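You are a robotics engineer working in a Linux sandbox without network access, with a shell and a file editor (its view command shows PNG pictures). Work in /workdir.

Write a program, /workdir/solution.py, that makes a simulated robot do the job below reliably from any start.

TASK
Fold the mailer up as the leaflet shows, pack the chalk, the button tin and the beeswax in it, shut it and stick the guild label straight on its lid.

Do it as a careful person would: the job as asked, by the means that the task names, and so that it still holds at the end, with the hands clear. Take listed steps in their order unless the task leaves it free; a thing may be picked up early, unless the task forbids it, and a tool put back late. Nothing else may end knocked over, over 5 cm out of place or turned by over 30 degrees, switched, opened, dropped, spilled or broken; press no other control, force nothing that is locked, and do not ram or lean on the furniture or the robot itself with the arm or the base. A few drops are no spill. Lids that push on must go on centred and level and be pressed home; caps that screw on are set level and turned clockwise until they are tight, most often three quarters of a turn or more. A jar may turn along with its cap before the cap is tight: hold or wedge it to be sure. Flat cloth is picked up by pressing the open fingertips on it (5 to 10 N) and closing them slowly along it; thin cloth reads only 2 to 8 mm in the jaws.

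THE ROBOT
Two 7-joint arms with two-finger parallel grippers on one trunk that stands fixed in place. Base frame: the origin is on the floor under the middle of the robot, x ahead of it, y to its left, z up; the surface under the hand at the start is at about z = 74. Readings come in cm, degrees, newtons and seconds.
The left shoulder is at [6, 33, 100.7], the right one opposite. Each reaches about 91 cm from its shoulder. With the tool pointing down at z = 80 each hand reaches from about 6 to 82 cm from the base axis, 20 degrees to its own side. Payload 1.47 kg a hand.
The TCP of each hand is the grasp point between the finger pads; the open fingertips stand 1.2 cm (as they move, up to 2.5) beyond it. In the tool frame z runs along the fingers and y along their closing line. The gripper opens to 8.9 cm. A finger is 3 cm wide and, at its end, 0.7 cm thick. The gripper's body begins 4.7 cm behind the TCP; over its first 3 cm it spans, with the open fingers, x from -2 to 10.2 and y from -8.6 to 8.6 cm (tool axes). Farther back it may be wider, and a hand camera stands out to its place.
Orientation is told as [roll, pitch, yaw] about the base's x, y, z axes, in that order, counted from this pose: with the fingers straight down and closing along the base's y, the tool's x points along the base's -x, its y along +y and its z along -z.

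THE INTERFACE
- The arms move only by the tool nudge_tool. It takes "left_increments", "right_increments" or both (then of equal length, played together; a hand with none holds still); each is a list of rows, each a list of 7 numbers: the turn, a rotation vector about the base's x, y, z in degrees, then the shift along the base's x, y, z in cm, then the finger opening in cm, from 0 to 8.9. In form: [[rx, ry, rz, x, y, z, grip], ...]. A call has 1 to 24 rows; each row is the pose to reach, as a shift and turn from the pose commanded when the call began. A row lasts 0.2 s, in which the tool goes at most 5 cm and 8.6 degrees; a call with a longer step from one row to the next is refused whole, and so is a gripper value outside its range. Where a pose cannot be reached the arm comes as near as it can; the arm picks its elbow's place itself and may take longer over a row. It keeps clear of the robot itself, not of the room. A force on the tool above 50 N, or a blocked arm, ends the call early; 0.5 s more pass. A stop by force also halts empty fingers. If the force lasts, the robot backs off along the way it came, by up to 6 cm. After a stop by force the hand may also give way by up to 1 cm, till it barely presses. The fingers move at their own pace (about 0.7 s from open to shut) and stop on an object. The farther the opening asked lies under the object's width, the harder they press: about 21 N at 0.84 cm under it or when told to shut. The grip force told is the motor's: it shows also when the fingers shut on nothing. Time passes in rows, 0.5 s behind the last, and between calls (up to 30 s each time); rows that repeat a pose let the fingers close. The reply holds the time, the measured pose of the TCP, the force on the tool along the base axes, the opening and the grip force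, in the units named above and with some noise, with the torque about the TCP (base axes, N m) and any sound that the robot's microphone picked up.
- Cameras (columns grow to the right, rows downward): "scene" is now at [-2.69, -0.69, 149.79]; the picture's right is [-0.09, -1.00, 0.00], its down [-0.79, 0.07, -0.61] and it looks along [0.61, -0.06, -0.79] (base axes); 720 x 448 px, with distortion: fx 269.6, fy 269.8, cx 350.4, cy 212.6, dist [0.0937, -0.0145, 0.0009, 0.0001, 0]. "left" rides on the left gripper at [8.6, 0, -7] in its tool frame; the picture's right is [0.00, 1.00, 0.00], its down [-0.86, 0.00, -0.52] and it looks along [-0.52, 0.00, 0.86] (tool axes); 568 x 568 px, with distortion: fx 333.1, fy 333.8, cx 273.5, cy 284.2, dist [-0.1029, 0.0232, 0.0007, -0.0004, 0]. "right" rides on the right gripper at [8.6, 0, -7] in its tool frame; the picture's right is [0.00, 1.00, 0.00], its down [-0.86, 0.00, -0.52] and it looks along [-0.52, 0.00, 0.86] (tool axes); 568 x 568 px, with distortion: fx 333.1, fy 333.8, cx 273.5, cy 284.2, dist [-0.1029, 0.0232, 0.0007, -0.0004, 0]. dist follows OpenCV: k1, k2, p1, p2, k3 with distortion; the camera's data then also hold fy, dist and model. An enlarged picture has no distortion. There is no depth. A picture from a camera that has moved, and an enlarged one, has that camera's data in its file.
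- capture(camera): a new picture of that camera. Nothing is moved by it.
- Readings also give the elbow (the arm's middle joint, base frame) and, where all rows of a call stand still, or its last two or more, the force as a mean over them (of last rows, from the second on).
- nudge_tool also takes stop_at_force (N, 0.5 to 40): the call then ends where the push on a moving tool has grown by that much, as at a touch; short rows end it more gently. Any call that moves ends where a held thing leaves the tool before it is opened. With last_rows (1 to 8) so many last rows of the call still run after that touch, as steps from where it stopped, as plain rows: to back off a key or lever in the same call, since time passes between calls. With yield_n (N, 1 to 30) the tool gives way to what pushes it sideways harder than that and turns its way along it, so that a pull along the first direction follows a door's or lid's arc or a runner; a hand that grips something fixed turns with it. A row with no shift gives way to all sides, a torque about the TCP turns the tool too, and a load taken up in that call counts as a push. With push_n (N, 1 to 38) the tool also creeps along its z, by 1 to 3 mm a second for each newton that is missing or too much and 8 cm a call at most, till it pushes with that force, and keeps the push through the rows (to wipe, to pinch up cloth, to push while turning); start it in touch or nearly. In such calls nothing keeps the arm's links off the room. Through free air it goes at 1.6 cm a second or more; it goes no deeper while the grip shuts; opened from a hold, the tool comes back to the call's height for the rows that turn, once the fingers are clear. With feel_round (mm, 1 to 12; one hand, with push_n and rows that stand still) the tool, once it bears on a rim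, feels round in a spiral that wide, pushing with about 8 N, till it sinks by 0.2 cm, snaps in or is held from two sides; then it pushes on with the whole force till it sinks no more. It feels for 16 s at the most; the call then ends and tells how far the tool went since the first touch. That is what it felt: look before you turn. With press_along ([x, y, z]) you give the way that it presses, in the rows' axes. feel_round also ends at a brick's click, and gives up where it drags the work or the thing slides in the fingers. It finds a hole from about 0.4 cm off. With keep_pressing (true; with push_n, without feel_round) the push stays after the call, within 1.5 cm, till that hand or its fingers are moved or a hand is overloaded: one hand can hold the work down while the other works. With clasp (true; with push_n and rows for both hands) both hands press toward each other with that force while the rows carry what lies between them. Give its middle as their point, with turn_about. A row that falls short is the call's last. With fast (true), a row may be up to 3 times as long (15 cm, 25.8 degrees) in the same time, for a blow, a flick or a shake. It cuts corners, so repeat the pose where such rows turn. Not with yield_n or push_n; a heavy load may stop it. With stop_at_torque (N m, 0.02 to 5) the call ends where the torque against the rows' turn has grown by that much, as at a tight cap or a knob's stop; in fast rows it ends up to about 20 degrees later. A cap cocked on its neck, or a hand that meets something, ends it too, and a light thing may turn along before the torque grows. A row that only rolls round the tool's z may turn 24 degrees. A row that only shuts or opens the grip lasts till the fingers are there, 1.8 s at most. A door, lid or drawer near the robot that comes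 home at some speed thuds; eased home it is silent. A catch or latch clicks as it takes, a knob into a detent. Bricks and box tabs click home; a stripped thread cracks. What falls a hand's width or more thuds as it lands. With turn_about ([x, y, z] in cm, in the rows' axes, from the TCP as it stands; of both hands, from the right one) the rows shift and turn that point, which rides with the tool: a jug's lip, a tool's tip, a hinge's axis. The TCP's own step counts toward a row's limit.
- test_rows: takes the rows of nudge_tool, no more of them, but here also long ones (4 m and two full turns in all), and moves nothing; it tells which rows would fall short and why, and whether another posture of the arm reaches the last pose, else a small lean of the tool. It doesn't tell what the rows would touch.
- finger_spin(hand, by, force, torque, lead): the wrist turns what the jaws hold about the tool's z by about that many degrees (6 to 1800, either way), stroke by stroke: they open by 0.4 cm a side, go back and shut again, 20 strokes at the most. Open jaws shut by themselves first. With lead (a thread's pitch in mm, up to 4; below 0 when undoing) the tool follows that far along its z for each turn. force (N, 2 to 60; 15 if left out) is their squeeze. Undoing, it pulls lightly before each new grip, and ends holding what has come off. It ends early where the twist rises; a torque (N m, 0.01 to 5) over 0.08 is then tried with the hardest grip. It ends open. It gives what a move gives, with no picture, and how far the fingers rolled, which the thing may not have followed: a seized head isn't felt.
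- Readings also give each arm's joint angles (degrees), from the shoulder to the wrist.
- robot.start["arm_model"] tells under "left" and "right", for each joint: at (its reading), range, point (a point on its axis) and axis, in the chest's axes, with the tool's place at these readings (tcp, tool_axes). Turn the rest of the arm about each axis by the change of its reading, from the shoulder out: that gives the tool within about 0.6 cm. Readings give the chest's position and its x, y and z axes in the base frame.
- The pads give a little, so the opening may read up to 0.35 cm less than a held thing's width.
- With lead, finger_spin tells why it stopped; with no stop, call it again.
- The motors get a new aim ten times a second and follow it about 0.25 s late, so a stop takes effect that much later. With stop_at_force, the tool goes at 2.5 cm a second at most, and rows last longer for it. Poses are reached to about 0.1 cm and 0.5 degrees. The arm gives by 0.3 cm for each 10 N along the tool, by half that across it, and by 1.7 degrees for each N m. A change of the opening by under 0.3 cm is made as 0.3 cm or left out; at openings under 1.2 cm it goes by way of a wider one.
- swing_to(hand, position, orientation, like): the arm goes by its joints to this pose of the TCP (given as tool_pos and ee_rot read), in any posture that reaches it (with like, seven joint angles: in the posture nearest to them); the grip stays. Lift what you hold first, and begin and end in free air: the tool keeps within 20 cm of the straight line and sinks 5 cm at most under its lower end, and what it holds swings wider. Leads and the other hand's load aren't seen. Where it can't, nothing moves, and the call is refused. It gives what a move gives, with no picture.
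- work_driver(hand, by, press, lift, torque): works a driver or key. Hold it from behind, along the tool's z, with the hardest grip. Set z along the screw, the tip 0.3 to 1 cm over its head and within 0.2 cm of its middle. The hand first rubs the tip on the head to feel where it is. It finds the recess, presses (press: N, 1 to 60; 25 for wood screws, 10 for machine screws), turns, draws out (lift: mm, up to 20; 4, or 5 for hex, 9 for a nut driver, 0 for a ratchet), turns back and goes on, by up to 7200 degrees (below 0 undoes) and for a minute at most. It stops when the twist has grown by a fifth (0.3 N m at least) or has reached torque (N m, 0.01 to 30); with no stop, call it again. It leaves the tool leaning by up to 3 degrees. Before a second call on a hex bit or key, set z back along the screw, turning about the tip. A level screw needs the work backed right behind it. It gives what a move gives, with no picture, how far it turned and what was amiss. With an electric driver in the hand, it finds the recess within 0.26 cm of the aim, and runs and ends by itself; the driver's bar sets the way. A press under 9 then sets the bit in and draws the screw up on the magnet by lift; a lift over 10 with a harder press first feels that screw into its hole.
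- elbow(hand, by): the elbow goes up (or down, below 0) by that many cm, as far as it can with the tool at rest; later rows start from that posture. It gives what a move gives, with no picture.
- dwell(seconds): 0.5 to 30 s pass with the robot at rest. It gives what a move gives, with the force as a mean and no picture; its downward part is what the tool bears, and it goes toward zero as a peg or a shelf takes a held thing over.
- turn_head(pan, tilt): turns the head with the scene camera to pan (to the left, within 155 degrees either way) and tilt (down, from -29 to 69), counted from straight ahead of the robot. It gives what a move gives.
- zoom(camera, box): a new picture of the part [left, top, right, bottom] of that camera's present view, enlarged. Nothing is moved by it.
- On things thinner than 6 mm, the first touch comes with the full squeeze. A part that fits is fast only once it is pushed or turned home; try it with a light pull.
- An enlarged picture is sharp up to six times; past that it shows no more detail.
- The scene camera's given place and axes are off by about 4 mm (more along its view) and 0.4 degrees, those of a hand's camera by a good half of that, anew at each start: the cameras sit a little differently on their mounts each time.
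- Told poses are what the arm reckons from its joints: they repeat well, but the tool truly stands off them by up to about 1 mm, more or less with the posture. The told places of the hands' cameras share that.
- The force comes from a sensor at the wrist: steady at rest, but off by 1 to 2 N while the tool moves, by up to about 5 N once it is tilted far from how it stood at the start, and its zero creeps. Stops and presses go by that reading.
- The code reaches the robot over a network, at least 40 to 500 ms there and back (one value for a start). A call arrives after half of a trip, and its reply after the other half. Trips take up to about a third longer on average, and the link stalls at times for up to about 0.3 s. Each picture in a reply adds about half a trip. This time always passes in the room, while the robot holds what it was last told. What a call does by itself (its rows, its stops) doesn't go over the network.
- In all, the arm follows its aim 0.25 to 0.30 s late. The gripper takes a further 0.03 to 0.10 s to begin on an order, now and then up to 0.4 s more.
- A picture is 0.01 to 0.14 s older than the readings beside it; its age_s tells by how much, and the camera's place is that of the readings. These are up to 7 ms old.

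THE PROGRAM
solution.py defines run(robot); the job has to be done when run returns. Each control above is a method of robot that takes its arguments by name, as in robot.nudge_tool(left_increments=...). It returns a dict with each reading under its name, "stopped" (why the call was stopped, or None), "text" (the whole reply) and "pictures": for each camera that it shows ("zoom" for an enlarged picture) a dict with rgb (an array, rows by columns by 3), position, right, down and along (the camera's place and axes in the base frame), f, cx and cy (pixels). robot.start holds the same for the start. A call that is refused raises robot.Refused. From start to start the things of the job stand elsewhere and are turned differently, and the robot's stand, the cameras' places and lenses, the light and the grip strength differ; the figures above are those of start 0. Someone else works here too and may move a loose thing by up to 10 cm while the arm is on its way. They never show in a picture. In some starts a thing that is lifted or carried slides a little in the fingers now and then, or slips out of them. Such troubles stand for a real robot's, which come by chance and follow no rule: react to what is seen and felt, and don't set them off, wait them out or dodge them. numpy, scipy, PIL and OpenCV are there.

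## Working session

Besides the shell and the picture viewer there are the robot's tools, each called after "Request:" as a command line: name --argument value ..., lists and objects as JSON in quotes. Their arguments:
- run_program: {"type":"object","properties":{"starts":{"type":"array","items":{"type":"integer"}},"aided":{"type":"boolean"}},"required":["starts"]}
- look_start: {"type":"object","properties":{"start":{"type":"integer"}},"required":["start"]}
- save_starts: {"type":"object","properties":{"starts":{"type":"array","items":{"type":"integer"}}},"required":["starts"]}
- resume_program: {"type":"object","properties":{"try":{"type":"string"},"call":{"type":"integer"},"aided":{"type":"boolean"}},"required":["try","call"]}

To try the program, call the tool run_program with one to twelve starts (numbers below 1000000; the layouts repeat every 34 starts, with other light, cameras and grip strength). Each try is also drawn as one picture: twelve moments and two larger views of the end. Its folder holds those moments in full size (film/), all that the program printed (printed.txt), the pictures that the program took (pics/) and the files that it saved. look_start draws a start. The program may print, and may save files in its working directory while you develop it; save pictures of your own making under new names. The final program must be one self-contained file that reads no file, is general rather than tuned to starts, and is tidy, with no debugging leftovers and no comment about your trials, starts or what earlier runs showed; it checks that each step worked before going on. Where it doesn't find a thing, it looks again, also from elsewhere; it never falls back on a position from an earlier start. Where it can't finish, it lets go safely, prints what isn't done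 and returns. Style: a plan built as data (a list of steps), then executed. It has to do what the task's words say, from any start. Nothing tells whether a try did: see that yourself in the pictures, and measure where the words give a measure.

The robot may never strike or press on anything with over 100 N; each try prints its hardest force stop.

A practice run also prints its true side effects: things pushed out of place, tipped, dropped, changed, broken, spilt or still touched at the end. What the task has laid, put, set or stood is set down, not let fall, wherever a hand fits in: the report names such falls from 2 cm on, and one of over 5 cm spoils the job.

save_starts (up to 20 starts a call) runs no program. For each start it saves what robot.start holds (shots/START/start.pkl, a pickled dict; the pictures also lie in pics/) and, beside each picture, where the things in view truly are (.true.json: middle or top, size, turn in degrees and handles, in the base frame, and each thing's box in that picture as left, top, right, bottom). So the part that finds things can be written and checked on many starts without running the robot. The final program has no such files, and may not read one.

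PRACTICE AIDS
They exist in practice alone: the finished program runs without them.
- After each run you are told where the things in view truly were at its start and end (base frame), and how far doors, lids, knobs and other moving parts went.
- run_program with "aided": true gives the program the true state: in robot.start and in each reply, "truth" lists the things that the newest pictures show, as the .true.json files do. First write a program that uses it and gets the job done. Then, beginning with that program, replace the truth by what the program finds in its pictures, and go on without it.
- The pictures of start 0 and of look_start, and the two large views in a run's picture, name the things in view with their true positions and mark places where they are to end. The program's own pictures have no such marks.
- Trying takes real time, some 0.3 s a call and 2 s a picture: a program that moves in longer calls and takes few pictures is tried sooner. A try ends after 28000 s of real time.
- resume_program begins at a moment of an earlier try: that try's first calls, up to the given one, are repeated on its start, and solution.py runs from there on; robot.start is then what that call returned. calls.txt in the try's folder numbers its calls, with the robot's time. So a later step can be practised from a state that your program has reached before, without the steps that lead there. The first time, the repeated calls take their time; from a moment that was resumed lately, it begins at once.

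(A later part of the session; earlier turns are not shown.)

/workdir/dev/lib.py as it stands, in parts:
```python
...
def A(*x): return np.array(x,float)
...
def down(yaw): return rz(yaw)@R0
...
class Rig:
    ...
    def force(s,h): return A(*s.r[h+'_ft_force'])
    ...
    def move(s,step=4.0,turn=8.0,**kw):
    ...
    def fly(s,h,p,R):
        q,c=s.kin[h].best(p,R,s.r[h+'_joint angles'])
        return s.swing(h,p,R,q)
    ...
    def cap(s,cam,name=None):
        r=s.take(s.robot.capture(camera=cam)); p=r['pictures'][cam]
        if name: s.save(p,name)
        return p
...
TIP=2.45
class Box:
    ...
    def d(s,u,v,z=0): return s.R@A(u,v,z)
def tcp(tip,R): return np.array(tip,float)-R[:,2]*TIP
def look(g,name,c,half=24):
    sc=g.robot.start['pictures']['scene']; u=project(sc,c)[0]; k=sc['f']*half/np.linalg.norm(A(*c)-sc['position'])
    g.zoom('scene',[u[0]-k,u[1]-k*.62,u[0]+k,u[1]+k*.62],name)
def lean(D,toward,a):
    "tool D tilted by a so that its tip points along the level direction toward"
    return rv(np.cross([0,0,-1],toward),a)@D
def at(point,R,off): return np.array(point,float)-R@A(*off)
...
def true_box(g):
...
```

View /tmp/s.png

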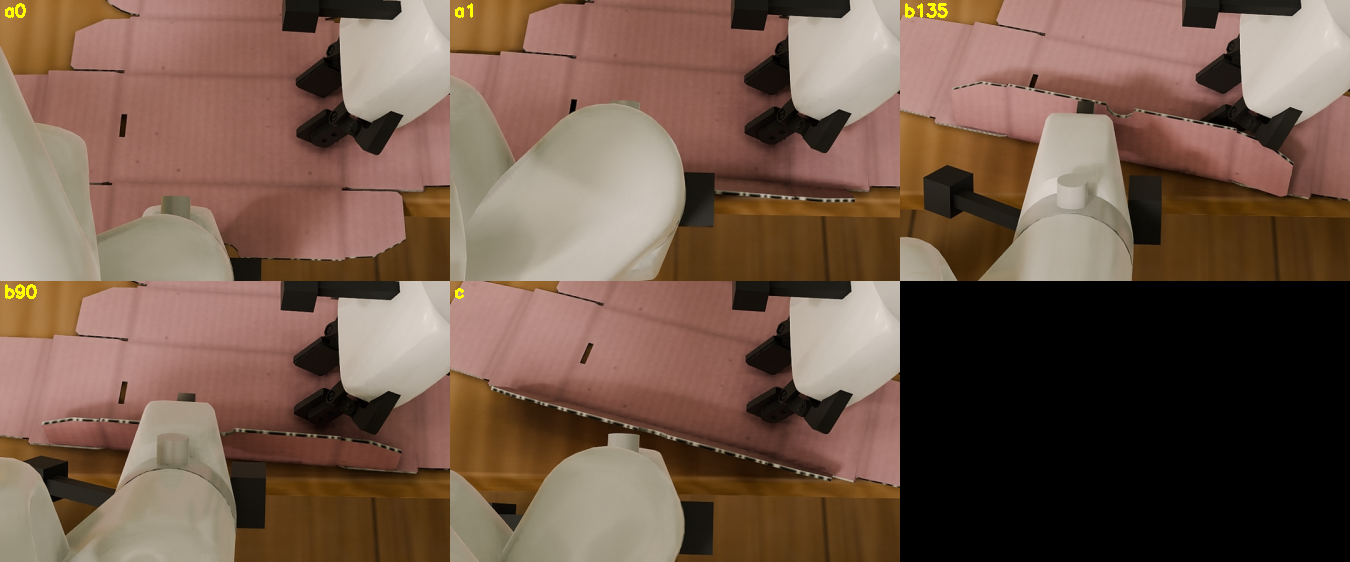

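```bash
cd /workdir; ls; ls runs dev; cat dev/lib.py
```

```text
__pycache__
dev
pics
runs
shots
solution.py
start0
dev:
e1.py
e2.py
e3.py
lib.py
mk
pr
sheet
util.py

runs:
003_start2
004_start2
005_start2
006_start2
007_start2
008_start2
009_start2
010_start2
011_start2
012_start2
013_start2
014_start2
015_start2
016_start2
017_start2
import numpy as np, cv2, json
from scipy.spatial.transform import Rotation as Rot
R0=np.diag([-1.,1.,-1.])
def A(*x): return np.array(x,float)
def unit(v): v=np.array(v,float); return v/np.linalg.norm(v)
def rz(a): return Rot.from_euler('z',a,degrees=True).as_matrix()
def ry(a): return Rot.from_euler('y',a,degrees=True).as_matrix()
def rx(a): return Rot.from_euler('x',a,degrees=True).as_matrix()
def rv(ax,a): return Rot.from_rotvec(unit(ax)*np.radians(a)).as_matrix()
def rpy(e): return Rot.from_euler('xyz',e,degrees=True).as_matrix()@R0
def to_rpy(R): return Rot.from_matrix(R@R0).as_euler('xyz',degrees=True)
def rvec(R): return Rot.from_matrix(R).as_rotvec(degrees=True)
def down(yaw): return rz(yaw)@R0
def frame(z,x):
    z=unit(z); x=unit(np.array(x,float)-z*np.dot(x,z)); return np.column_stack([x,np.cross(z,x),z])
H=('left','right')
class Rig:
    def __init__(s,robot):
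        s.robot=robot; s.r=robot.start; s.cmd={}; s.truth={}; s.n=0
        s.take(robot.start); s.kin={h:Kin(robot.start.get('arm_model',ARM_MODEL)[h],A(*robot.start['chest position'])) for h in H}
        for h in H:
            s.cmd[h]=[s.pos(h),s.rot(h),float(np.clip(s.r[h+'_width'],0,8.9))]
            if s.cmd[h][2]<0.3: s.cmd[h][2]=0.
    def take(s,r):
        if 'left_tool_pos' in r: s.r=r
        if 'truth' in r: s.truth={t['name']:t for t in r['truth']}
        return r
    def pos(s,h): return A(*s.r[h+'_tool_pos'])
    def rot(s,h): return rpy(s.r[h+'_ee_rot'])
    def force(s,h): return A(*s.r[h+'_ft_force'])
    def sync(s,h): s.cmd[h][0]=s.pos(h); s.cmd[h][1]=s.rot(h)
    def move(s,step=4.0,turn=8.0,**kw):
        ways={h:kw.pop(h) for h in H if h in kw}
        n=max(len(w) for w in ways.values())
        cur={h:list(s.cmd[h]) for h in ways}; rows={h:[] for h in ways}
        for i in range(n):
            tg={}
            k=1
            for h,w in ways.items():
                t=w[min(i,len(w)-1)]; t=list(t)+[None]*(3-len(t))
                t=[cur[h][j] if t[j] is None else t[j] for j in range(3)]; t[0]=np.array(t[0],float); tg[h]=t
                k=max(k,int(np.ceil(np.linalg.norm(t[0]-cur[h][0])/step-1e-6)),int(np.ceil(np.linalg.norm(rvec(t[1]@cur[h][1].T))/turn-1e-6)))
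            for h in ways:
                c,t=cur[h],tg[h]; w=rvec(t[1]@c[1].T)
                for j in range(1,k+1):
                    f=j/k
                    rows[h].append([c[0]+(t[0]-c[0])*f,Rot.from_rotvec(w*f,degrees=True).as_matrix()@c[1],c[2]+(t[2]-c[2])*f])
                cur[h]=t
        N=len(next(iter(rows.values())))
        for a in range(0,N,24):
            args={}
            for h in ways:
                c=s.cmd[h]
                args[h+'_increments']=[[*map(float,rvec(R@c[1].T)),*map(float,p-c[0]),float(np.clip(g,0,8.9))] for p,R,g in rows[h][a:a+24]]
            r=s.take(s.robot.nudge_tool(**args,**kw))
            for h in ways: s.cmd[h]=list(rows[h][a:a+24][-1])
            extra=[l for l in r['text'].split('\n') if not l.startswith(('clock','left_','right_','chest','head pan','left joints allow','right joints allow'))]
            extra=[l[:230] for l in extra if l!=r['stopped']]
            if extra or r['stopped']: print('   >>',(r['stopped'] or '')[:75],*extra)
            short='out of reach' in r['text']
            if r['stopped'] or short or 'push_n' in kw or 'yield_n' in kw:
                for h in ways: s.sync(h)
                if short: raise RuntimeError('short '+str([s.r[h+'_joint angles'] for h in H]))
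                if r['stopped']: return r
        return r
    def go(s,h,p=None,R=None,g=None,**kw): return s.move(**{h:[(p,R,g)]},**kw)
    def by(s,h,d,**kw): return s.go(h,s.cmd[h][0]+A(*d),**kw)
    def grip(s,h,g):
        s.cmd[h][2]=g; return s.go(h,g=g)
    def swing(s,h,p,R,like=None):
        kw={} if like is None else {'like':list(map(float,like))}
        r=s.take(s.robot.swing_to(hand=h,position=list(map(float,p)),orientation=list(map(float,to_rpy(R))),**kw)); s.cmd[h][:2]=[np.array(p,float),R]
        if r['stopped']: print('swing',r['stopped']); s.sync(h)
        return r
    def fly(s,h,p,R):
        q,c=s.kin[h].best(p,R,s.r[h+'_joint angles'])
        return s.swing(h,p,R,q)
    def dwell(s,t=0.5): return s.take(s.robot.dwell(seconds=t))
    def cap(s,cam,name=None):
        r=s.take(s.robot.capture(camera=cam)); p=r['pictures'][cam]
        if name: s.save(p,name)
        return p
    def save(s,p,name):
        cv2.imwrite(name+'.png',p['rgb'][:,:,::-1]); json.dump({k:(v.tolist() if hasattr(v,'tolist') else v) for k,v in p.items() if k!='rgb'},open(name+'.json','w'))
    def zoom(s,cam,box,name=None):
        r=s.take(s.robot.zoom(camera=cam,box=[int(b) for b in box])); p=r['pictures']['zoom']
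        if name: s.save(p,name)
        return p
    def show(s,tag='',hands=H):
        print(tag,f"t={s.r['clock']}",*[f"{h[0]}: p={s.r[h+'_tool_pos']} e={np.linalg.norm(s.pos(h)-s.cmd[h][0]):.2f} F={s.r[h+'_ft_force']} w={s.r[h+'_width']}".replace(', ',' ') for h in hands])
    def angles(s):
        return ' '.join(f"{''.join(w[0] for w in k.split()[1:]) if len(k.split())>2 else k.split()[1]}={t['now']:.0f}" for k,t in sorted(s.truth.items()) if 'now' in t)
def project(p,X):
    X=np.atleast_2d(X)-np.array(p['position']); x=X@p['right']/(X@p['along']); y=X@p['down']/(X@p['along'])
    if 'dist' in p:
        k1,k2,p1,p2,k3=p['dist']; r=x*x+y*y; k=1+k1*r+k2*r*r+k3*r**3
        x,y=x*k+2*p1*x*y+p2*(r+2*x*x),y*k+p1*(r+2*y*y)+2*p2*x*y
    return np.column_stack([x*p['f']+p['cx'],y*p.get('fy',p['f'])+p['cy']])
TIP=2.45
class Box:
    def __init__(s,c,yaw): s.c=A(c[0],c[1],74.0); s.yaw=yaw; s.R=rz(yaw)
    def __call__(s,u,v,z=0): return s.c+s.R@A(u,v,z)
    def d(s,u,v,z=0): return s.R@A(u,v,z)
def tcp(tip,R): return np.array(tip,float)-R[:,2]*TIP
def look(g,name,c,half=24):
    sc=g.robot.start['pictures']['scene']; u=project(sc,c)[0]; k=sc['f']*half/np.linalg.norm(A(*c)-sc['position'])
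    g.zoom('scene',[u[0]-k,u[1]-k*.62,u[0]+k,u[1]+k*.62],name)
def lean(D,toward,a):
    "tool D tilted by a so that its tip points along the level direction toward"
    return rv(np.cross([0,0,-1],toward),a)@D
def at(point,R,off): return np.array(point,float)-R@A(*off)
ARM_MODEL={'left': {'at': [38.8, -18.09, -14.91, 120.32, -4.68, 77.22, -154.3], 'range': [[-175.0, 175.0], [-116.0, 118.0], [-175.0, 175.0], [-3.0, 181.0], [-175.0, 175.0], [-95.0, 178.0], [-175.0, 175.0]], 'point': [[6.0, 33.0, 0.0], [6.0, 33.0, 0.0], [-1.09, 38.7, 27.85], [3.52, 36.73, 29.43], [35.44, 22.11, 29.4], [35.44, 22.11, 29.4], [42.3, 18.82, 19.7]], 'axis': [[0.0, 0.0, -1.0], [0.6266, 0.7793, 0.0], [0.242, -0.1945, -0.9506], [0.4148, 0.9064, -0.0799], [-0.8793, 0.4219, 0.2209], [0.4325, 0.9016, -0.0004], [-0.0001, 0.0005, 1.0]], 'slides': [False, False, False, False, False, False, False], 'tcp': [42.3, 18.82, 4.72], 'tool_axes': [[-1.0, -0.0013, -0.0001], [-0.0013, 1.0, -0.0005], [0.0001, -0.0005, -1.0]]}, 'right': {'at': [55.12, -9.73, -25.32, 114.59, -4.39, 74.38, -148.85], 'range': [[-175.0, 175.0], [-116.0, 118.0], [-175.0, 175.0], [-3.0, 181.0], [-175.0, 175.0], [-95.0, 178.0], [-175.0, 175.0]], 'point': [[6.0, -33.0, 0.0], [6.0, -33.0, 0.0], [3.17, -37.06, 28.88], [7.68, -34.51, 29.68], [37.95, -16.8, 27.83], [37.95, -16.8, 27.83], [44.43, -12.87, 18.12]], 'axis': [[0.0, 0.0, 1.0], [-0.8204, 0.5718, 0.0], [-0.0967, -0.1387, 0.9856], [-0.5005, 0.8627, 0.0723], [0.8225, 0.4999, -0.2711], [-0.5197, 0.8543, -0.0014], [-0.0009, -0.0022, -1.0]], 'slides': [False, False, False, False, False, False, False], 'tcp': [44.42, -12.9, 3.14], 'tool_axes': [[-1.0, -0.0029, 0.001], [-0.0029, 1.0, -0.0022], [-0.0009, -0.0022, -1.0]]}}
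class Kin:
    def __init__(s,m,chest):
        s.q0=np.radians(m['at']); s.lim=np.radians(m['range']); s.pt=np.array(m['point'])+chest; s.ax=np.array([unit(a) for a in m['axis']])
        s.tcp=A(*m['tcp'])+chest; s.R=Rot.from_matrix(np.array(m['tool_axes']).T).as_matrix()
        s.side=np.sign(s.pt[0,1])
    def fk(s,q):
        Rs=Rot.from_rotvec(s.ax*(q-s.q0)[:,None]).as_matrix(); R=np.eye(3); t=np.zeros(3); P=[];X=[]
        for i in range(7):
            P.append(R@s.pt[i]+t); X.append(R@s.ax[i]); t=t+R@(s.pt[i]-Rs[i]@s.pt[i]); R=R@Rs[i]
        return R@s.tcp+t,R@s.R,np.array(P),np.array(X)
    def ik(s,p,R,q,it=60):
        q=np.array(q,float)
        for _ in range(it):
            t,T,P,X=s.fk(q); e=np.r_[(p-t)/30,Rot.from_matrix(R@T.T).as_rotvec()]
            if np.linalg.norm(e)<1e-3: break
            J=np.vstack([np.cross(X,t-P).T/30,X.T]); d=J.T@np.linalg.solve(J@J.T+1e-3*np.eye(6),e)
            q=q+d*min(1,.4/np.abs(d).max()); q[6]=(q[6]+np.pi)%(2*np.pi)-np.pi
            q[:6]=np.clip(q[:6],s.lim[:6,0],s.lim[:6,1])
        return q,np.linalg.norm(e)
    def best(s,p,R,now=None):
        out=[]
        for seed in ([30,-20,0,110,0,80,0],[0,20,30,110,0,80,0],[-20,30,60,110,-30,80,0],[40,30,0,110,40,80,0],[40,30,0,110,-40,80,0]):
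            q,e=s.ik(np.array(p,float),R,np.radians(seed))
            P=s.fk(q)[2]; m=np.degrees(np.minimum(q-s.lim[:,0],s.lim[:,1]-q)).min()
            out.append((1000*e+max(0,20-m)-P[3,2]*.5+.1*abs(np.degrees(q[4])),np.degrees(q),e))
        c,q,e=min(out,key=lambda x:x[0]); return q,e
def true_box(g):
    T=g.truth; m=T['mailer']; c=A(*m['centre'][:2]); yaw=m['yaw']
    loc={'mailer left outer wall':(-9.3,0),'mailer right outer wall':(9.3,0),'mailer front wall':(0,-5.15),'mailer back wall':(0,5.15)}
    an=[]
    for n,y0 in (('mailer left outer wall',90),('mailer right outer wall',-90),('mailer front wall',180),('mailer back wall',0)):
        if n in T: a=T[n]['axis']; an.append((np.degrees(np.arctan2(a[1],a[0]))-y0-yaw+180)%360-180)
    if an: yaw+=np.clip(np.mean(an),-.5,.5)
    return Box(c,yaw)
```

```bash
cd /workdir; cat dev/e2.py; cat dev/mk dev/pr dev/sheet; cat dev/util.py
```

```text
def run(robot):
    g=Rig(robot); B=Box((52.87,1.6),-90.4); D=down(B.yaw+90); L=down(B.yaw)
    RR=lean(down(B.yaw),B.d(-1,0),35); U=-2.8
    g.move(left=[(tcp(B(-18,7.5,8),D),D,0),(tcp(B(-18,7.5,.5),D),D,0),(tcp(B(-18,7.5,0),D),D,0)],right=[(tcp(B(18,7.5,8),D),D,0),(tcp(B(18,7.5,.5),D),D,0),(tcp(B(18,7.5,0),D),D,0)])
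    g.move(left=[(tcp(B(-18,-2.5,0),D),D,0),(tcp(B(-18,-2.,0),D),D,0),(tcp(B(-18,-2.,12),D),D,0)],right=[(tcp(B(18,-2.5,0),D),D,0),(tcp(B(18,-2.,0),D),D,0),(tcp(B(18,-2.,12),D),D,0)],step=1.2)
    B=true_box(g); print(B.c,B.yaw)
    g.move(right=[(tcp(B(7,1,14),RR),RR,4),(tcp(B(6.5,1,1.6),RR),RR,4)])
    g.move(right=[(None,)]*6,push_n=15,keep_pressing=True,press_along=[0,0,-1])
    g.cap('scene'); B=true_box(g); print(B.c,B.yaw)
    if B.c[0]>45: return
    def P(v,z,t):
        R=lean(L,B.d(0,1),t); return (at(B(U,v,z),R,(0,.65,TIP)),R)
    g.fly('left',tcp(B(-15,-13,18),L),L); g.move(left=[P(-13,4,25)]); print(g.r['left_joint angles'])
    def mv(tag,*w,step=1,pr=1):
        g.move(left=[P(*x) for x in w],step=step,turn=5)
        a=g.truth.get('mailer front wall',{}).get('now')
        if pr: print(tag,(B.R.T@g.force('left')).round(1),a)
        return a
    def arc(a,r,t,pre=0.):
        a=np.radians(a); return (-5.15-r*np.cos(a)-.14*np.sin(a)+pre,.14+r*np.sin(a)-.14*np.cos(a),t)
    def cam(a,d,t):
        a=np.radians(a); e=A(-5.15-6.1*np.cos(a)-.14*np.sin(a),.14+6.1*np.sin(a)-.14*np.cos(a)); T=np.radians(t)
        e=e+d*A(np.sin(T),-np.cos(T))-.62*A(np.cos(T),np.sin(T)); return (*e,t)
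    mv('under',(-13,-2,25),cam(-8,3.2,25),step=2); look(g,'a0',B(0,-3,3),18)
    mv(10,cam(0,3,25),cam(10,2.6,25)); mv(20,cam(20,2.3,25)); mv(30,cam(30,2,25));  mv(40,cam(40,1.8,25));  mv(50,cam(50,1.8,25)); mv(60,cam(60,1.8,25))
    look(g,'a1',B(0,-3,3),18)
    mv('rel',cam(50,1.8,25),cam(40,2,25),cam(30,2,25),cam(20,2.3,25),cam(10,2.6,25))
    for a in (80,90,100,110,120,135,150):
        w=[cam(b,2,25) for b in (30,40,50)]+[arc(b,4.8,np.interp(b,[60,110],[28,55])) for b in [*range(60,a,10),a]]
        mv(a,*w); 
        if a in(90,135): look(g,f'b{a}',B(0,-3,3),18)
        mv('   rel',*w[::-1])
    look(g,'c',B(0,-3,3),18)
    for i in range(3): g.dwell(10); print(g.angles())
#!/bin/bash
cd /workdir; cat dev/lib.py "$@" > solution.py; python3 -m py_compile solution.py && echo ok
#!/bin/bash
cd /workdir; d=$(ls -d runs/${1}* | tail -1); grep -v '^ *$' $d/printed.txt | cut -c1-${2:-260}
#!/usr/bin/env python3
import sys,glob,os; sys.path.insert(0,'/workdir/dev')
from util import *
a=sys.argv[1:]
d=sorted(glob.glob('/workdir/runs/*'))[-1]
if os.path.isdir('/workdir/runs/'+a[0]): d='/workdir/runs/'+a.pop(0)
elif a[0].isdigit() and len(a[0])==3: d=glob.glob('/workdir/runs/'+a.pop(0)+'_*')[0]
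cols,w=int(a[0]),int(a[1]); names=[]
for p in a[2:]: names+=sorted(glob.glob(d+'/'+p+'.png'))
sheet(names,'/tmp/s.png',cols,w); print(d,len(names))
import sys; sys.path.insert(0,'/workdir/dev')
from lib import *
def load(n):
    p=json.load(open(n+'.json')); p={k:(np.array(v) if isinstance(v,list) else v) for k,v in p.items()}; p['rgb']=cv2.imread(n+'.png')[:,:,::-1]; return p
def ortho(p,c,yaw,ur,vr,z,res=20):
    u=np.arange(ur[0],ur[1],1/res); v=np.arange(vr[1],vr[0],-1/res); U,V=np.meshgrid(u,v)
    X=np.stack([U,V,0*U],-1).reshape(-1,3)@rz(yaw).T+[c[0],c[1],z]
    q=project(p,X).reshape(*U.shape,2).astype(np.float32)
    return cv2.remap(np.ascontiguousarray(p['rgb'][:,:,::-1]),q[...,0],q[...,1],cv2.INTER_CUBIC)
def grid(im,ur,vr,res,stp=1):
    for u in range(int(ur[0]),int(ur[1])+1,stp):
        x=int((u-ur[0])*res); cv2.putText(im,str(u),(x-6,10),0,.35,(255,255,255))
        for v in range(int(vr[0]),int(vr[1])+1,stp):
            y=int((vr[1]-v)*res); cv2.circle(im,(x,y),1,(255,0,0) if u%5 or v%5 else (0,255,0),-1)
    for v in range(int(vr[0]),int(vr[1])+1,stp): cv2.putText(im,str(v),(0,int((vr[1]-v)*res)+4),0,.35,(255,255,255))
    return im
def sheet(names,out,cols=3,w=480):
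    ims=[]
    for n in names:
        im=cv2.imread(n); im=cv2.resize(im,(w,int(w*im.shape[0]/im.shape[1])),interpolation=cv2.INTER_AREA)
        cv2.putText(im,n.split('/')[-1][:-4],(4,16),0,.55,(0,255,255),2); ims.append(im)
    rows=[]
    for i in range(0,len(ims),cols):
        r=ims[i:i+cols]; h=max(x.shape[0] for x in r)
        r=[np.pad(x,((0,h-x.shape[0]),(0,0),(0,0))) for x in r]; r=np.hstack(r); rows.append(np.pad(r,((0,0),(0,cols*w-r.shape[1]),(0,0))))
    cv2.imwrite(out,np.vstack(rows))
```

```bash
cd /workdir; ls shots/2 shots/2/pics start0/pics runs/017_start2; cat shots/2/pics/*scene*.true.json | head -c 6000
```

```text
runs/017_start2:
a0.json
a0.png
a1.json
a1.png
b135.json
b135.png
b90.json
b90.png
c.json
c.png
calls.txt
film
film.png
pics
printed.txt
solution.py

shots/2:
pics
start.pkl

shots/2/pics:
000_left.json
000_left.png
000_left.true.json
000_right.json
000_right.png
000_right.true.json
000_scene.json
000_scene.png
000_scene.true.json

start0/pics:
000_left.json
000_left.png
000_right.json
000_right.png
000_scene.json
000_scene.png
{"time_s": 0.0, "things": [{"name": "mailer", "centre": [52.9, 1.6, 74.1], "size": [18.6, 10.3, 0.3], "yaw": -90.0, "tilt": 0, "foot_top_z": [74.0, 74.3], "box": [321, 222, 378, 249]}, {"name": "chalk", "centre": [74.9, 25.7, 74.8], "size": [5.8, 3.8, 1.7], "yaw": -118.0, "tilt": 0, "foot_top_z": [74.0, 75.7], "box": [280, 180, 298, 194]}, {"name": "mailer inside", "top": [53.3, 1.6, 74.3], "size": [14.2, 7.6], "yaw": -90.0}, {"name": "button tin", "centre": [59.6, 41.2, 74.8], "size": [4.6, 4.6, 1.7], "yaw": 105.0, "tilt": 0, "foot_top_z": [74.0, 75.7], "box": [230, 210, 245, 222]}, {"name": "beeswax", "centre": [65.1, 22.5, 74.8], "size": [4.8, 4.2, 1.7], "yaw": -157.0, "tilt": 0, "foot_top_z": [74.0, 75.7],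 "box": [286, 200, 300, 212]}, {"name": "guild label", "centre": [55.4, -39.6, 81.6], "size": [8.5, 6.0, 0.0], "yaw": -74.0, "tilt": 0, "foot_top_z": [81.5, 81.6], "box": [461, 208, 496, 227]}, {"name": "mailer right inner wall", "centre": [52.7, -17.5, 74.1], "handles": [[52.7, -19.7, 74.1]], "moves": "turns", "axis": [-1.0, 0.01, 0.0], "pivot": [52.7, -14.5, 74.1], "now": -0.0, "shut_open": [90.0, 0.0], "box": [395, 224, 416, 248]}, {"name": "mailer right wall top", "centre": [52.7, -14.2, 74.1], "moves": "turns", "axis": [-1.0, 0.01, 0.0], "pivot": [52.7, -13.8, 74.1], "now": -0.0, "shut_open": [90.0, 0.0], "box": [394, 224, 398, 248]}, {"name": "mailer right outer wall", "centre": [52.8, -10.8, 74.1], "moves": "turns", "axis": [-1.0, 0.01, 0.0], "pivot": [52.8, -7.7, 74.1], "now": -0.0, "shut_open": [90.0, 0.0], "box": [376, 223, 396, 249]}, {"name": "mailer right back ear", "centre": [60.8, -9.7, 74.1], "handles": [[60.4, -11.4, 74.1]], "moves": "turns", "axis": [-1.0, 0.01, 0.0], "pivot": [61.1, -7.5, 74.1], "now": 0.0, "shut_open": [90.0, 0.0], "box": [375, 210, 389, 223]}, {"name": "label feeder", "centre": [60.5, -38.1, 77.7], "size": [12.0, 11.8, 7.5], "yaw": -74.0, "tilt": 0, "foot_top_z": [74.0, 81.5], "box": [439, 191, 493, 234]}, {"name": "mailer right front ear", "centre": [44.7, -9.6, 74.1], "handles": [[45.1, -11.3, 74.1]], "moves": "turns", "axis": [-1.0, 0.01, 0.0], "pivot": [44.5, -7.3, 74.1], "now": -0.0, "shut_open": [90.0, 0.0], "box": [376, 249, 392, 264]}, {"name": "mailer left inner wall", "centre": [53.0, 20.7, 74.1], "handles": [[53.0, 22.9, 74.1]], "moves": "turns", "axis": [1.0, -0.01, 0.0], "pivot": [53.0, 17.7, 74.1], "now": -0.0, "shut_open": [90.0, 0.0], "box": [282, 222, 304, 246]}, {"name": "mailer right lid wing", "centre": [69.0, -9.0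, 74.1], "handles": [[70.0, -11.2, 74.1]], "moves": "turns", "axis": [-1.0, 0.01, 0.0], "pivot": [68.9, -6.7, 74.1], "now": 0.0, "shut_open": [90.0, 0.0], "box": [372, 192, 386, 210]}, {"name": "mailer left wall top", "centre": [53.0, 17.4, 74.1], "moves": "turns", "axis": [1.0, -0.01, 0.0], "pivot": [53.0, 17.0, 74.1], "now": -0.0, "shut_open": [90.0, 0.0], "box": [300, 222, 306, 245]}, {"name": "mailer left outer wall", "centre": [53.0, 14.0, 74.1], "moves": "turns", "axis": [1.0, -0.01, 0.0], "pivot": [52.9, 10.9, 74.1], "now": -0.0, "shut_open": [90.0, 0.0], "box": [302, 221, 323, 247]}]}
```

View /workdir/start0/pics/000_scene.png

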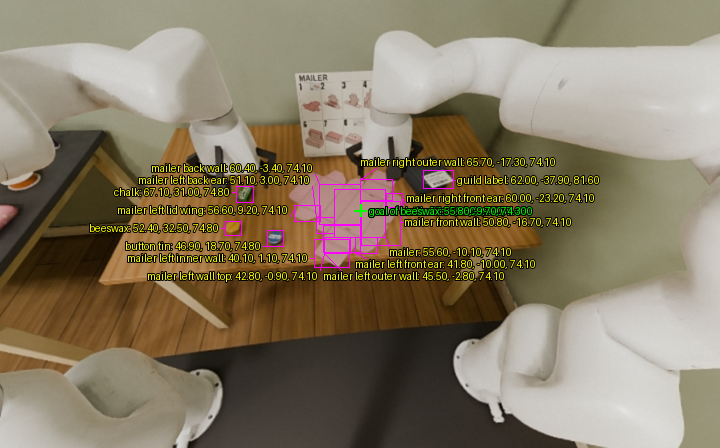

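```bash
cd /workdir; cat > dev/e4.py <<'EOF'
def run(robot):
    g=Rig(robot); B=Box((52.87,1.6),-90.4); D=down(B.yaw+90); L=down(B.yaw)
    RR=lean(D,B.d(0,-1),35); U=0
    g.move(left=[(tcp(B(-18,7.5,8),D),D,0),(tcp(B(-18,7.5,.5),D),D,0),(tcp(B(-18,7.5,0),D),D,0)],right=[(tcp(B(18,7.5,8),D),D,0),(tcp(B(18,7.5,.5),D),D,0),(tcp(B(18,7.5,0),D),D,0)])
    g.move(left=[(tcp(B(-18,-2.5,0),D),D,0),(tcp(B(-18,-2.,0),D),D,0),(tcp(B(-18,-2.,12),D),D,0)],right=[(tcp(B(18,-2.5,0),D),D,0),(tcp(B(18,-2.,0),D),D,0),(tcp(B(18,-2.,12),D),D,0)],step=1.2)
    B=true_box(g); print(B.c,B.yaw)
    g.move(right=[(tcp(B(7,4,14),RR),RR,4),(tcp(B(0,3.5,1.6),RR),RR,4)])
    g.move(right=[(None,)]*6,push_n=18,keep_pressing=True,press_along=[0,0,-1])
    g.cap('scene'); B=true_box(g); print(B.c,B.yaw)
    if B.c[0]>45: return
    def P(v,z,t):
        R=lean(L,B.d(0,1),t); return (at(B(U,v,z),R,(0,.65,TIP)),R)
    g.fly('left',tcp(B(-15,-13,18),L),L); g.move(left=[P(-13,4,25)]); print(g.r['left_joint angles'])
    def mv(tag,*w,step=1,pr=1):
        g.move(left=[P(*x) for x in w],step=step,turn=5)
        a=g.truth.get('mailer front wall',{}).get('now')
        if pr: print(tag,(B.R.T@g.force('left')).round(1),a,g.truth['mailer']['centre'],g.truth['mailer']['yaw'])
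        return a
    def arc(a,r,t,pre=0.):
        a=np.radians(a); return (-5.15-r*np.cos(a)-.14*np.sin(a)+pre,.14+r*np.sin(a)-.14*np.cos(a),t)
    def cam(a,d,t):
        a=np.radians(a); e=A(-5.15-6.1*np.cos(a)-.14*np.sin(a),.14+6.1*np.sin(a)-.14*np.cos(a)); T=np.radians(t)
        e=e+d*A(np.sin(T),-np.cos(T))-.62*A(np.cos(T),np.sin(T)); return (*e,t)
    mv('under',(-13,-2,25),cam(-8,3.2,25),step=2)
    mv(60,cam(0,3,25),cam(10,2.6,25),cam(20,2.3,25),cam(30,2,25),cam(40,1.8,25),cam(50,1.8,25),cam(60,1.8,25))
    last=60
    for a in (90,105,120,135,150,165):
        w=[arc(b,4.5,25) for b in [*range(70,a,10),a]]
        mv(a,*w); 
        if a in(120,165): look(g,f'b{a}',B(0,-3,3),18)
        mv('   rel',*w[::-1],cam(60,2,25),cam(50,2,25))
    look(g,'c',B(0,-3,3),18)
EOF
dev/mk dev/e4.py
```

```text
ok
```

Request:
run_program --starts '[2]' --aided true

```text
start 2: the program ran to its end; ended at 69 s after 24 calls; force stops 0; side effects: swap box is still touched; picture: runs/018_start2/film.png
truly, at the start (base frame, cm): mailer middle [52.9, 1.6, 74.1], turned -90.0 degrees; chalk middle [74.9, 25.7, 74.8], turned -118.0 degrees; mailer inside top [53.3, 1.6, 74.3], turned -90.0 degrees; button tin middle [59.6, 41.2, 74.8], turned 105.0 degrees; beeswax middle [65.1, 22.5, 74.8], turned -157.0 degrees; guild label middle [55.4, -39.6, 81.6], turned -74.0 degrees; mailer right inner wall middle [52.7, -17.5, 74.1], turned to -0.0 degrees (shut 90.0, open 0.0); mailer right wall top middle [52.7, -14.2, 74.1], turned to -0.0 degrees (shut 90.0, open 0.0); mailer right outer wall middle [52.8, -10.8, 74.1], turned to -0.0 degrees (shut 90.0, open 0.0); mailer right back ear middle [60.8, -9.7, 74.1], turned to 0.0 degrees (shut 90.0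, open 0.0); label feeder middle [60.5, -38.1, 77.7], turned -74.0 degrees; mailer right front ear middle [44.7, -9.6, 74.1], turned to -0.0 degrees (shut 90.0, open 0.0); mailer left inner wall middle [53.0, 20.7, 74.1], turned to -0.0 degrees (shut 90.0, open 0.0); mailer right lid wing middle [69.0, -9.0, 74.1], turned to 0.0 degrees (shut 90.0, open 0.0); mailer left wall top middle [53.0, 17.4, 74.1], turned to -0.0 degrees (shut 90.0, open 0.0); mailer left outer wall middle [53.0, 14.0, 74.1], turned to -0.0 degrees (shut 90.0, open 0.0)
truly, at the end (base frame, cm): mailer middle [44.9, 1.8, 74.1], turned -90.0 degrees; chalk middle [74.9, 25.7, 74.8], turned -118.0 degrees; mailer inside top [45.3, 1.8, 74.3], turned -90.0 degrees; button tin middle [59.6, 41.2, 74.8], turned 105.0 degrees; beeswax middle [65.1, 22.5, 74.8], turned -157.0 degrees; mailer back wall middle [53.1, 1.8, 74.2], turned to 0.2 degrees (shut 90.0, open 0.0); mailer front wall middle [39.4, 1.8, 77.2], turned to 83.9 degrees (shut 90.0, open 0.0); mailer lid middle [61.2, 1.8, 74.2], turned to -0.0 degrees (shut 90.0, open 0.0); mailer left front ear middle [38.4, 12.7, 76.9], turned to -28.4 degrees (shut 90.0, open 0.0); mailer right back ear middle [53.0, -9.4, 74.2], turned to 0.1 degrees (shut 90.0, open 0.0); mailer right front ear middle [38.4, -9.2, 76.9], turned to -28.4 degrees (shut 90.0, open 0.0); mailer left back ear middle [52.9, 13.1, 74.2], turned to 0.1 degrees (shut 90.0, open 0.0); mailer right outer wall middle [44.9, -10.6, 74.2], turned to 0.1 degrees (shut 90.0, open 0.0); mailer left outer wall middle [44.9, 14.2, 74.2], turned to 0.1 degrees (shut 90.0, open 0.0); mailer right lid wing middle [61.2, -8.6, 74.2], turned to 0.1 degrees (shut 90.0, open 0.0);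 mailer left lid wing middle [61.1, 12.3, 74.2], turned to 0.0 degrees (shut 90.0, open 0.0)
truly, parts that move: mailer right inner wall turns from 90 (shut) to 0 (open) degrees: -0 at the start, -0 to 0.1 on the way, 0.1 at the end; mailer right wall top turns from 90 (shut) to 0 (open) degrees: -0 at the start, -0 to -0 on the way, -0 at the end; mailer right outer wall turns from 90 (shut) to 0 (open) degrees: -0 at the start, -0 to 1.8 on the way, 0.1 at the end; mailer right back ear turns from 90 (shut) to 0 (open) degrees: 0 at the start, 0 to 0.1 on the way, 0.1 at the end; mailer right front ear turns from 90 (shut) to 0 (open) degrees: -0 at the start, -38.4 to -0 on the way, -28.4 at the end; mailer left inner wall turns from 90 (shut) to 0 (open) degrees: -0 at the start, -0 to 0.1 on the way, 0.1 at the end; mailer right lid wing turns from 90 (shut) to 0 (open) degrees: 0 at the start, 0 to 0.1 on the way, 0.1 at the end; mailer left wall top turns from 90 (shut) to 0 (open) degrees: -0 at the start, -0 to -0 on the way, -0 at the end
[44.2  1.6 74. ] -90.5
[44.3  1.7 74. ] -90.5
[-30.4, -16.3, 91.2, 155.0, -24.4, 13.9, 175.4]
under [ 0.1  0.1 -0.2] -0.0 [44.3, 1.7, 74.1] -90.0
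60 [ -1.2 -18.5   3.5] 13.9 [45.2, 1.7, 75.2] -90.0
90 [ 1.  -4.6  0.7] 70.7 [45.2, 1.7, 74.4] -90.0
   rel [ 0.3 -0.2  0. ] 36.7 [45.1, 1.7, 74.2] -90.0
105 [-0.6 -4.   2. ] 92.1 [45.1, 1.7, 74.1] -90.0
   rel [-0.1  0.2  0. ] 46.2 [45.0, 1.7, 74.1] -90.0
120 [-0.6 -3.2  2.5] 108.4 [45.0, 1.7, 74.1] -90.0
   rel [-0.   0.1  0. ] 56.9 [45.0, 1.8, 74.1] -90.0
135 [ 0.2 -2.   3.8] 125.1 [45.0, 1.8, 74.1] -90.0
   rel [ 0.  -0.1  0. ] 64.8 [45.0, 1.8, 74.1] -90.0
150 [-1.4 -5.2 10.5] 138.8 [44.9, 1.8, 74.1] -90.0
   rel [0.2 0.1 0.1] 73.0 [44.9, 1.8, 74.1] -90.0
165 [ -7.4 -13.9  26.8] 147.5 [44.9, 1.8, 74.1] -90.0
   rel [ 0.1  0.1 -0.1] 83.9 [44.9, 1.8, 74.1] -90.0
```

```bash
cd /workdir; dev/sheet 2 720 b120 b165 c
```

```text
/workdir/runs/018_start2 3
```

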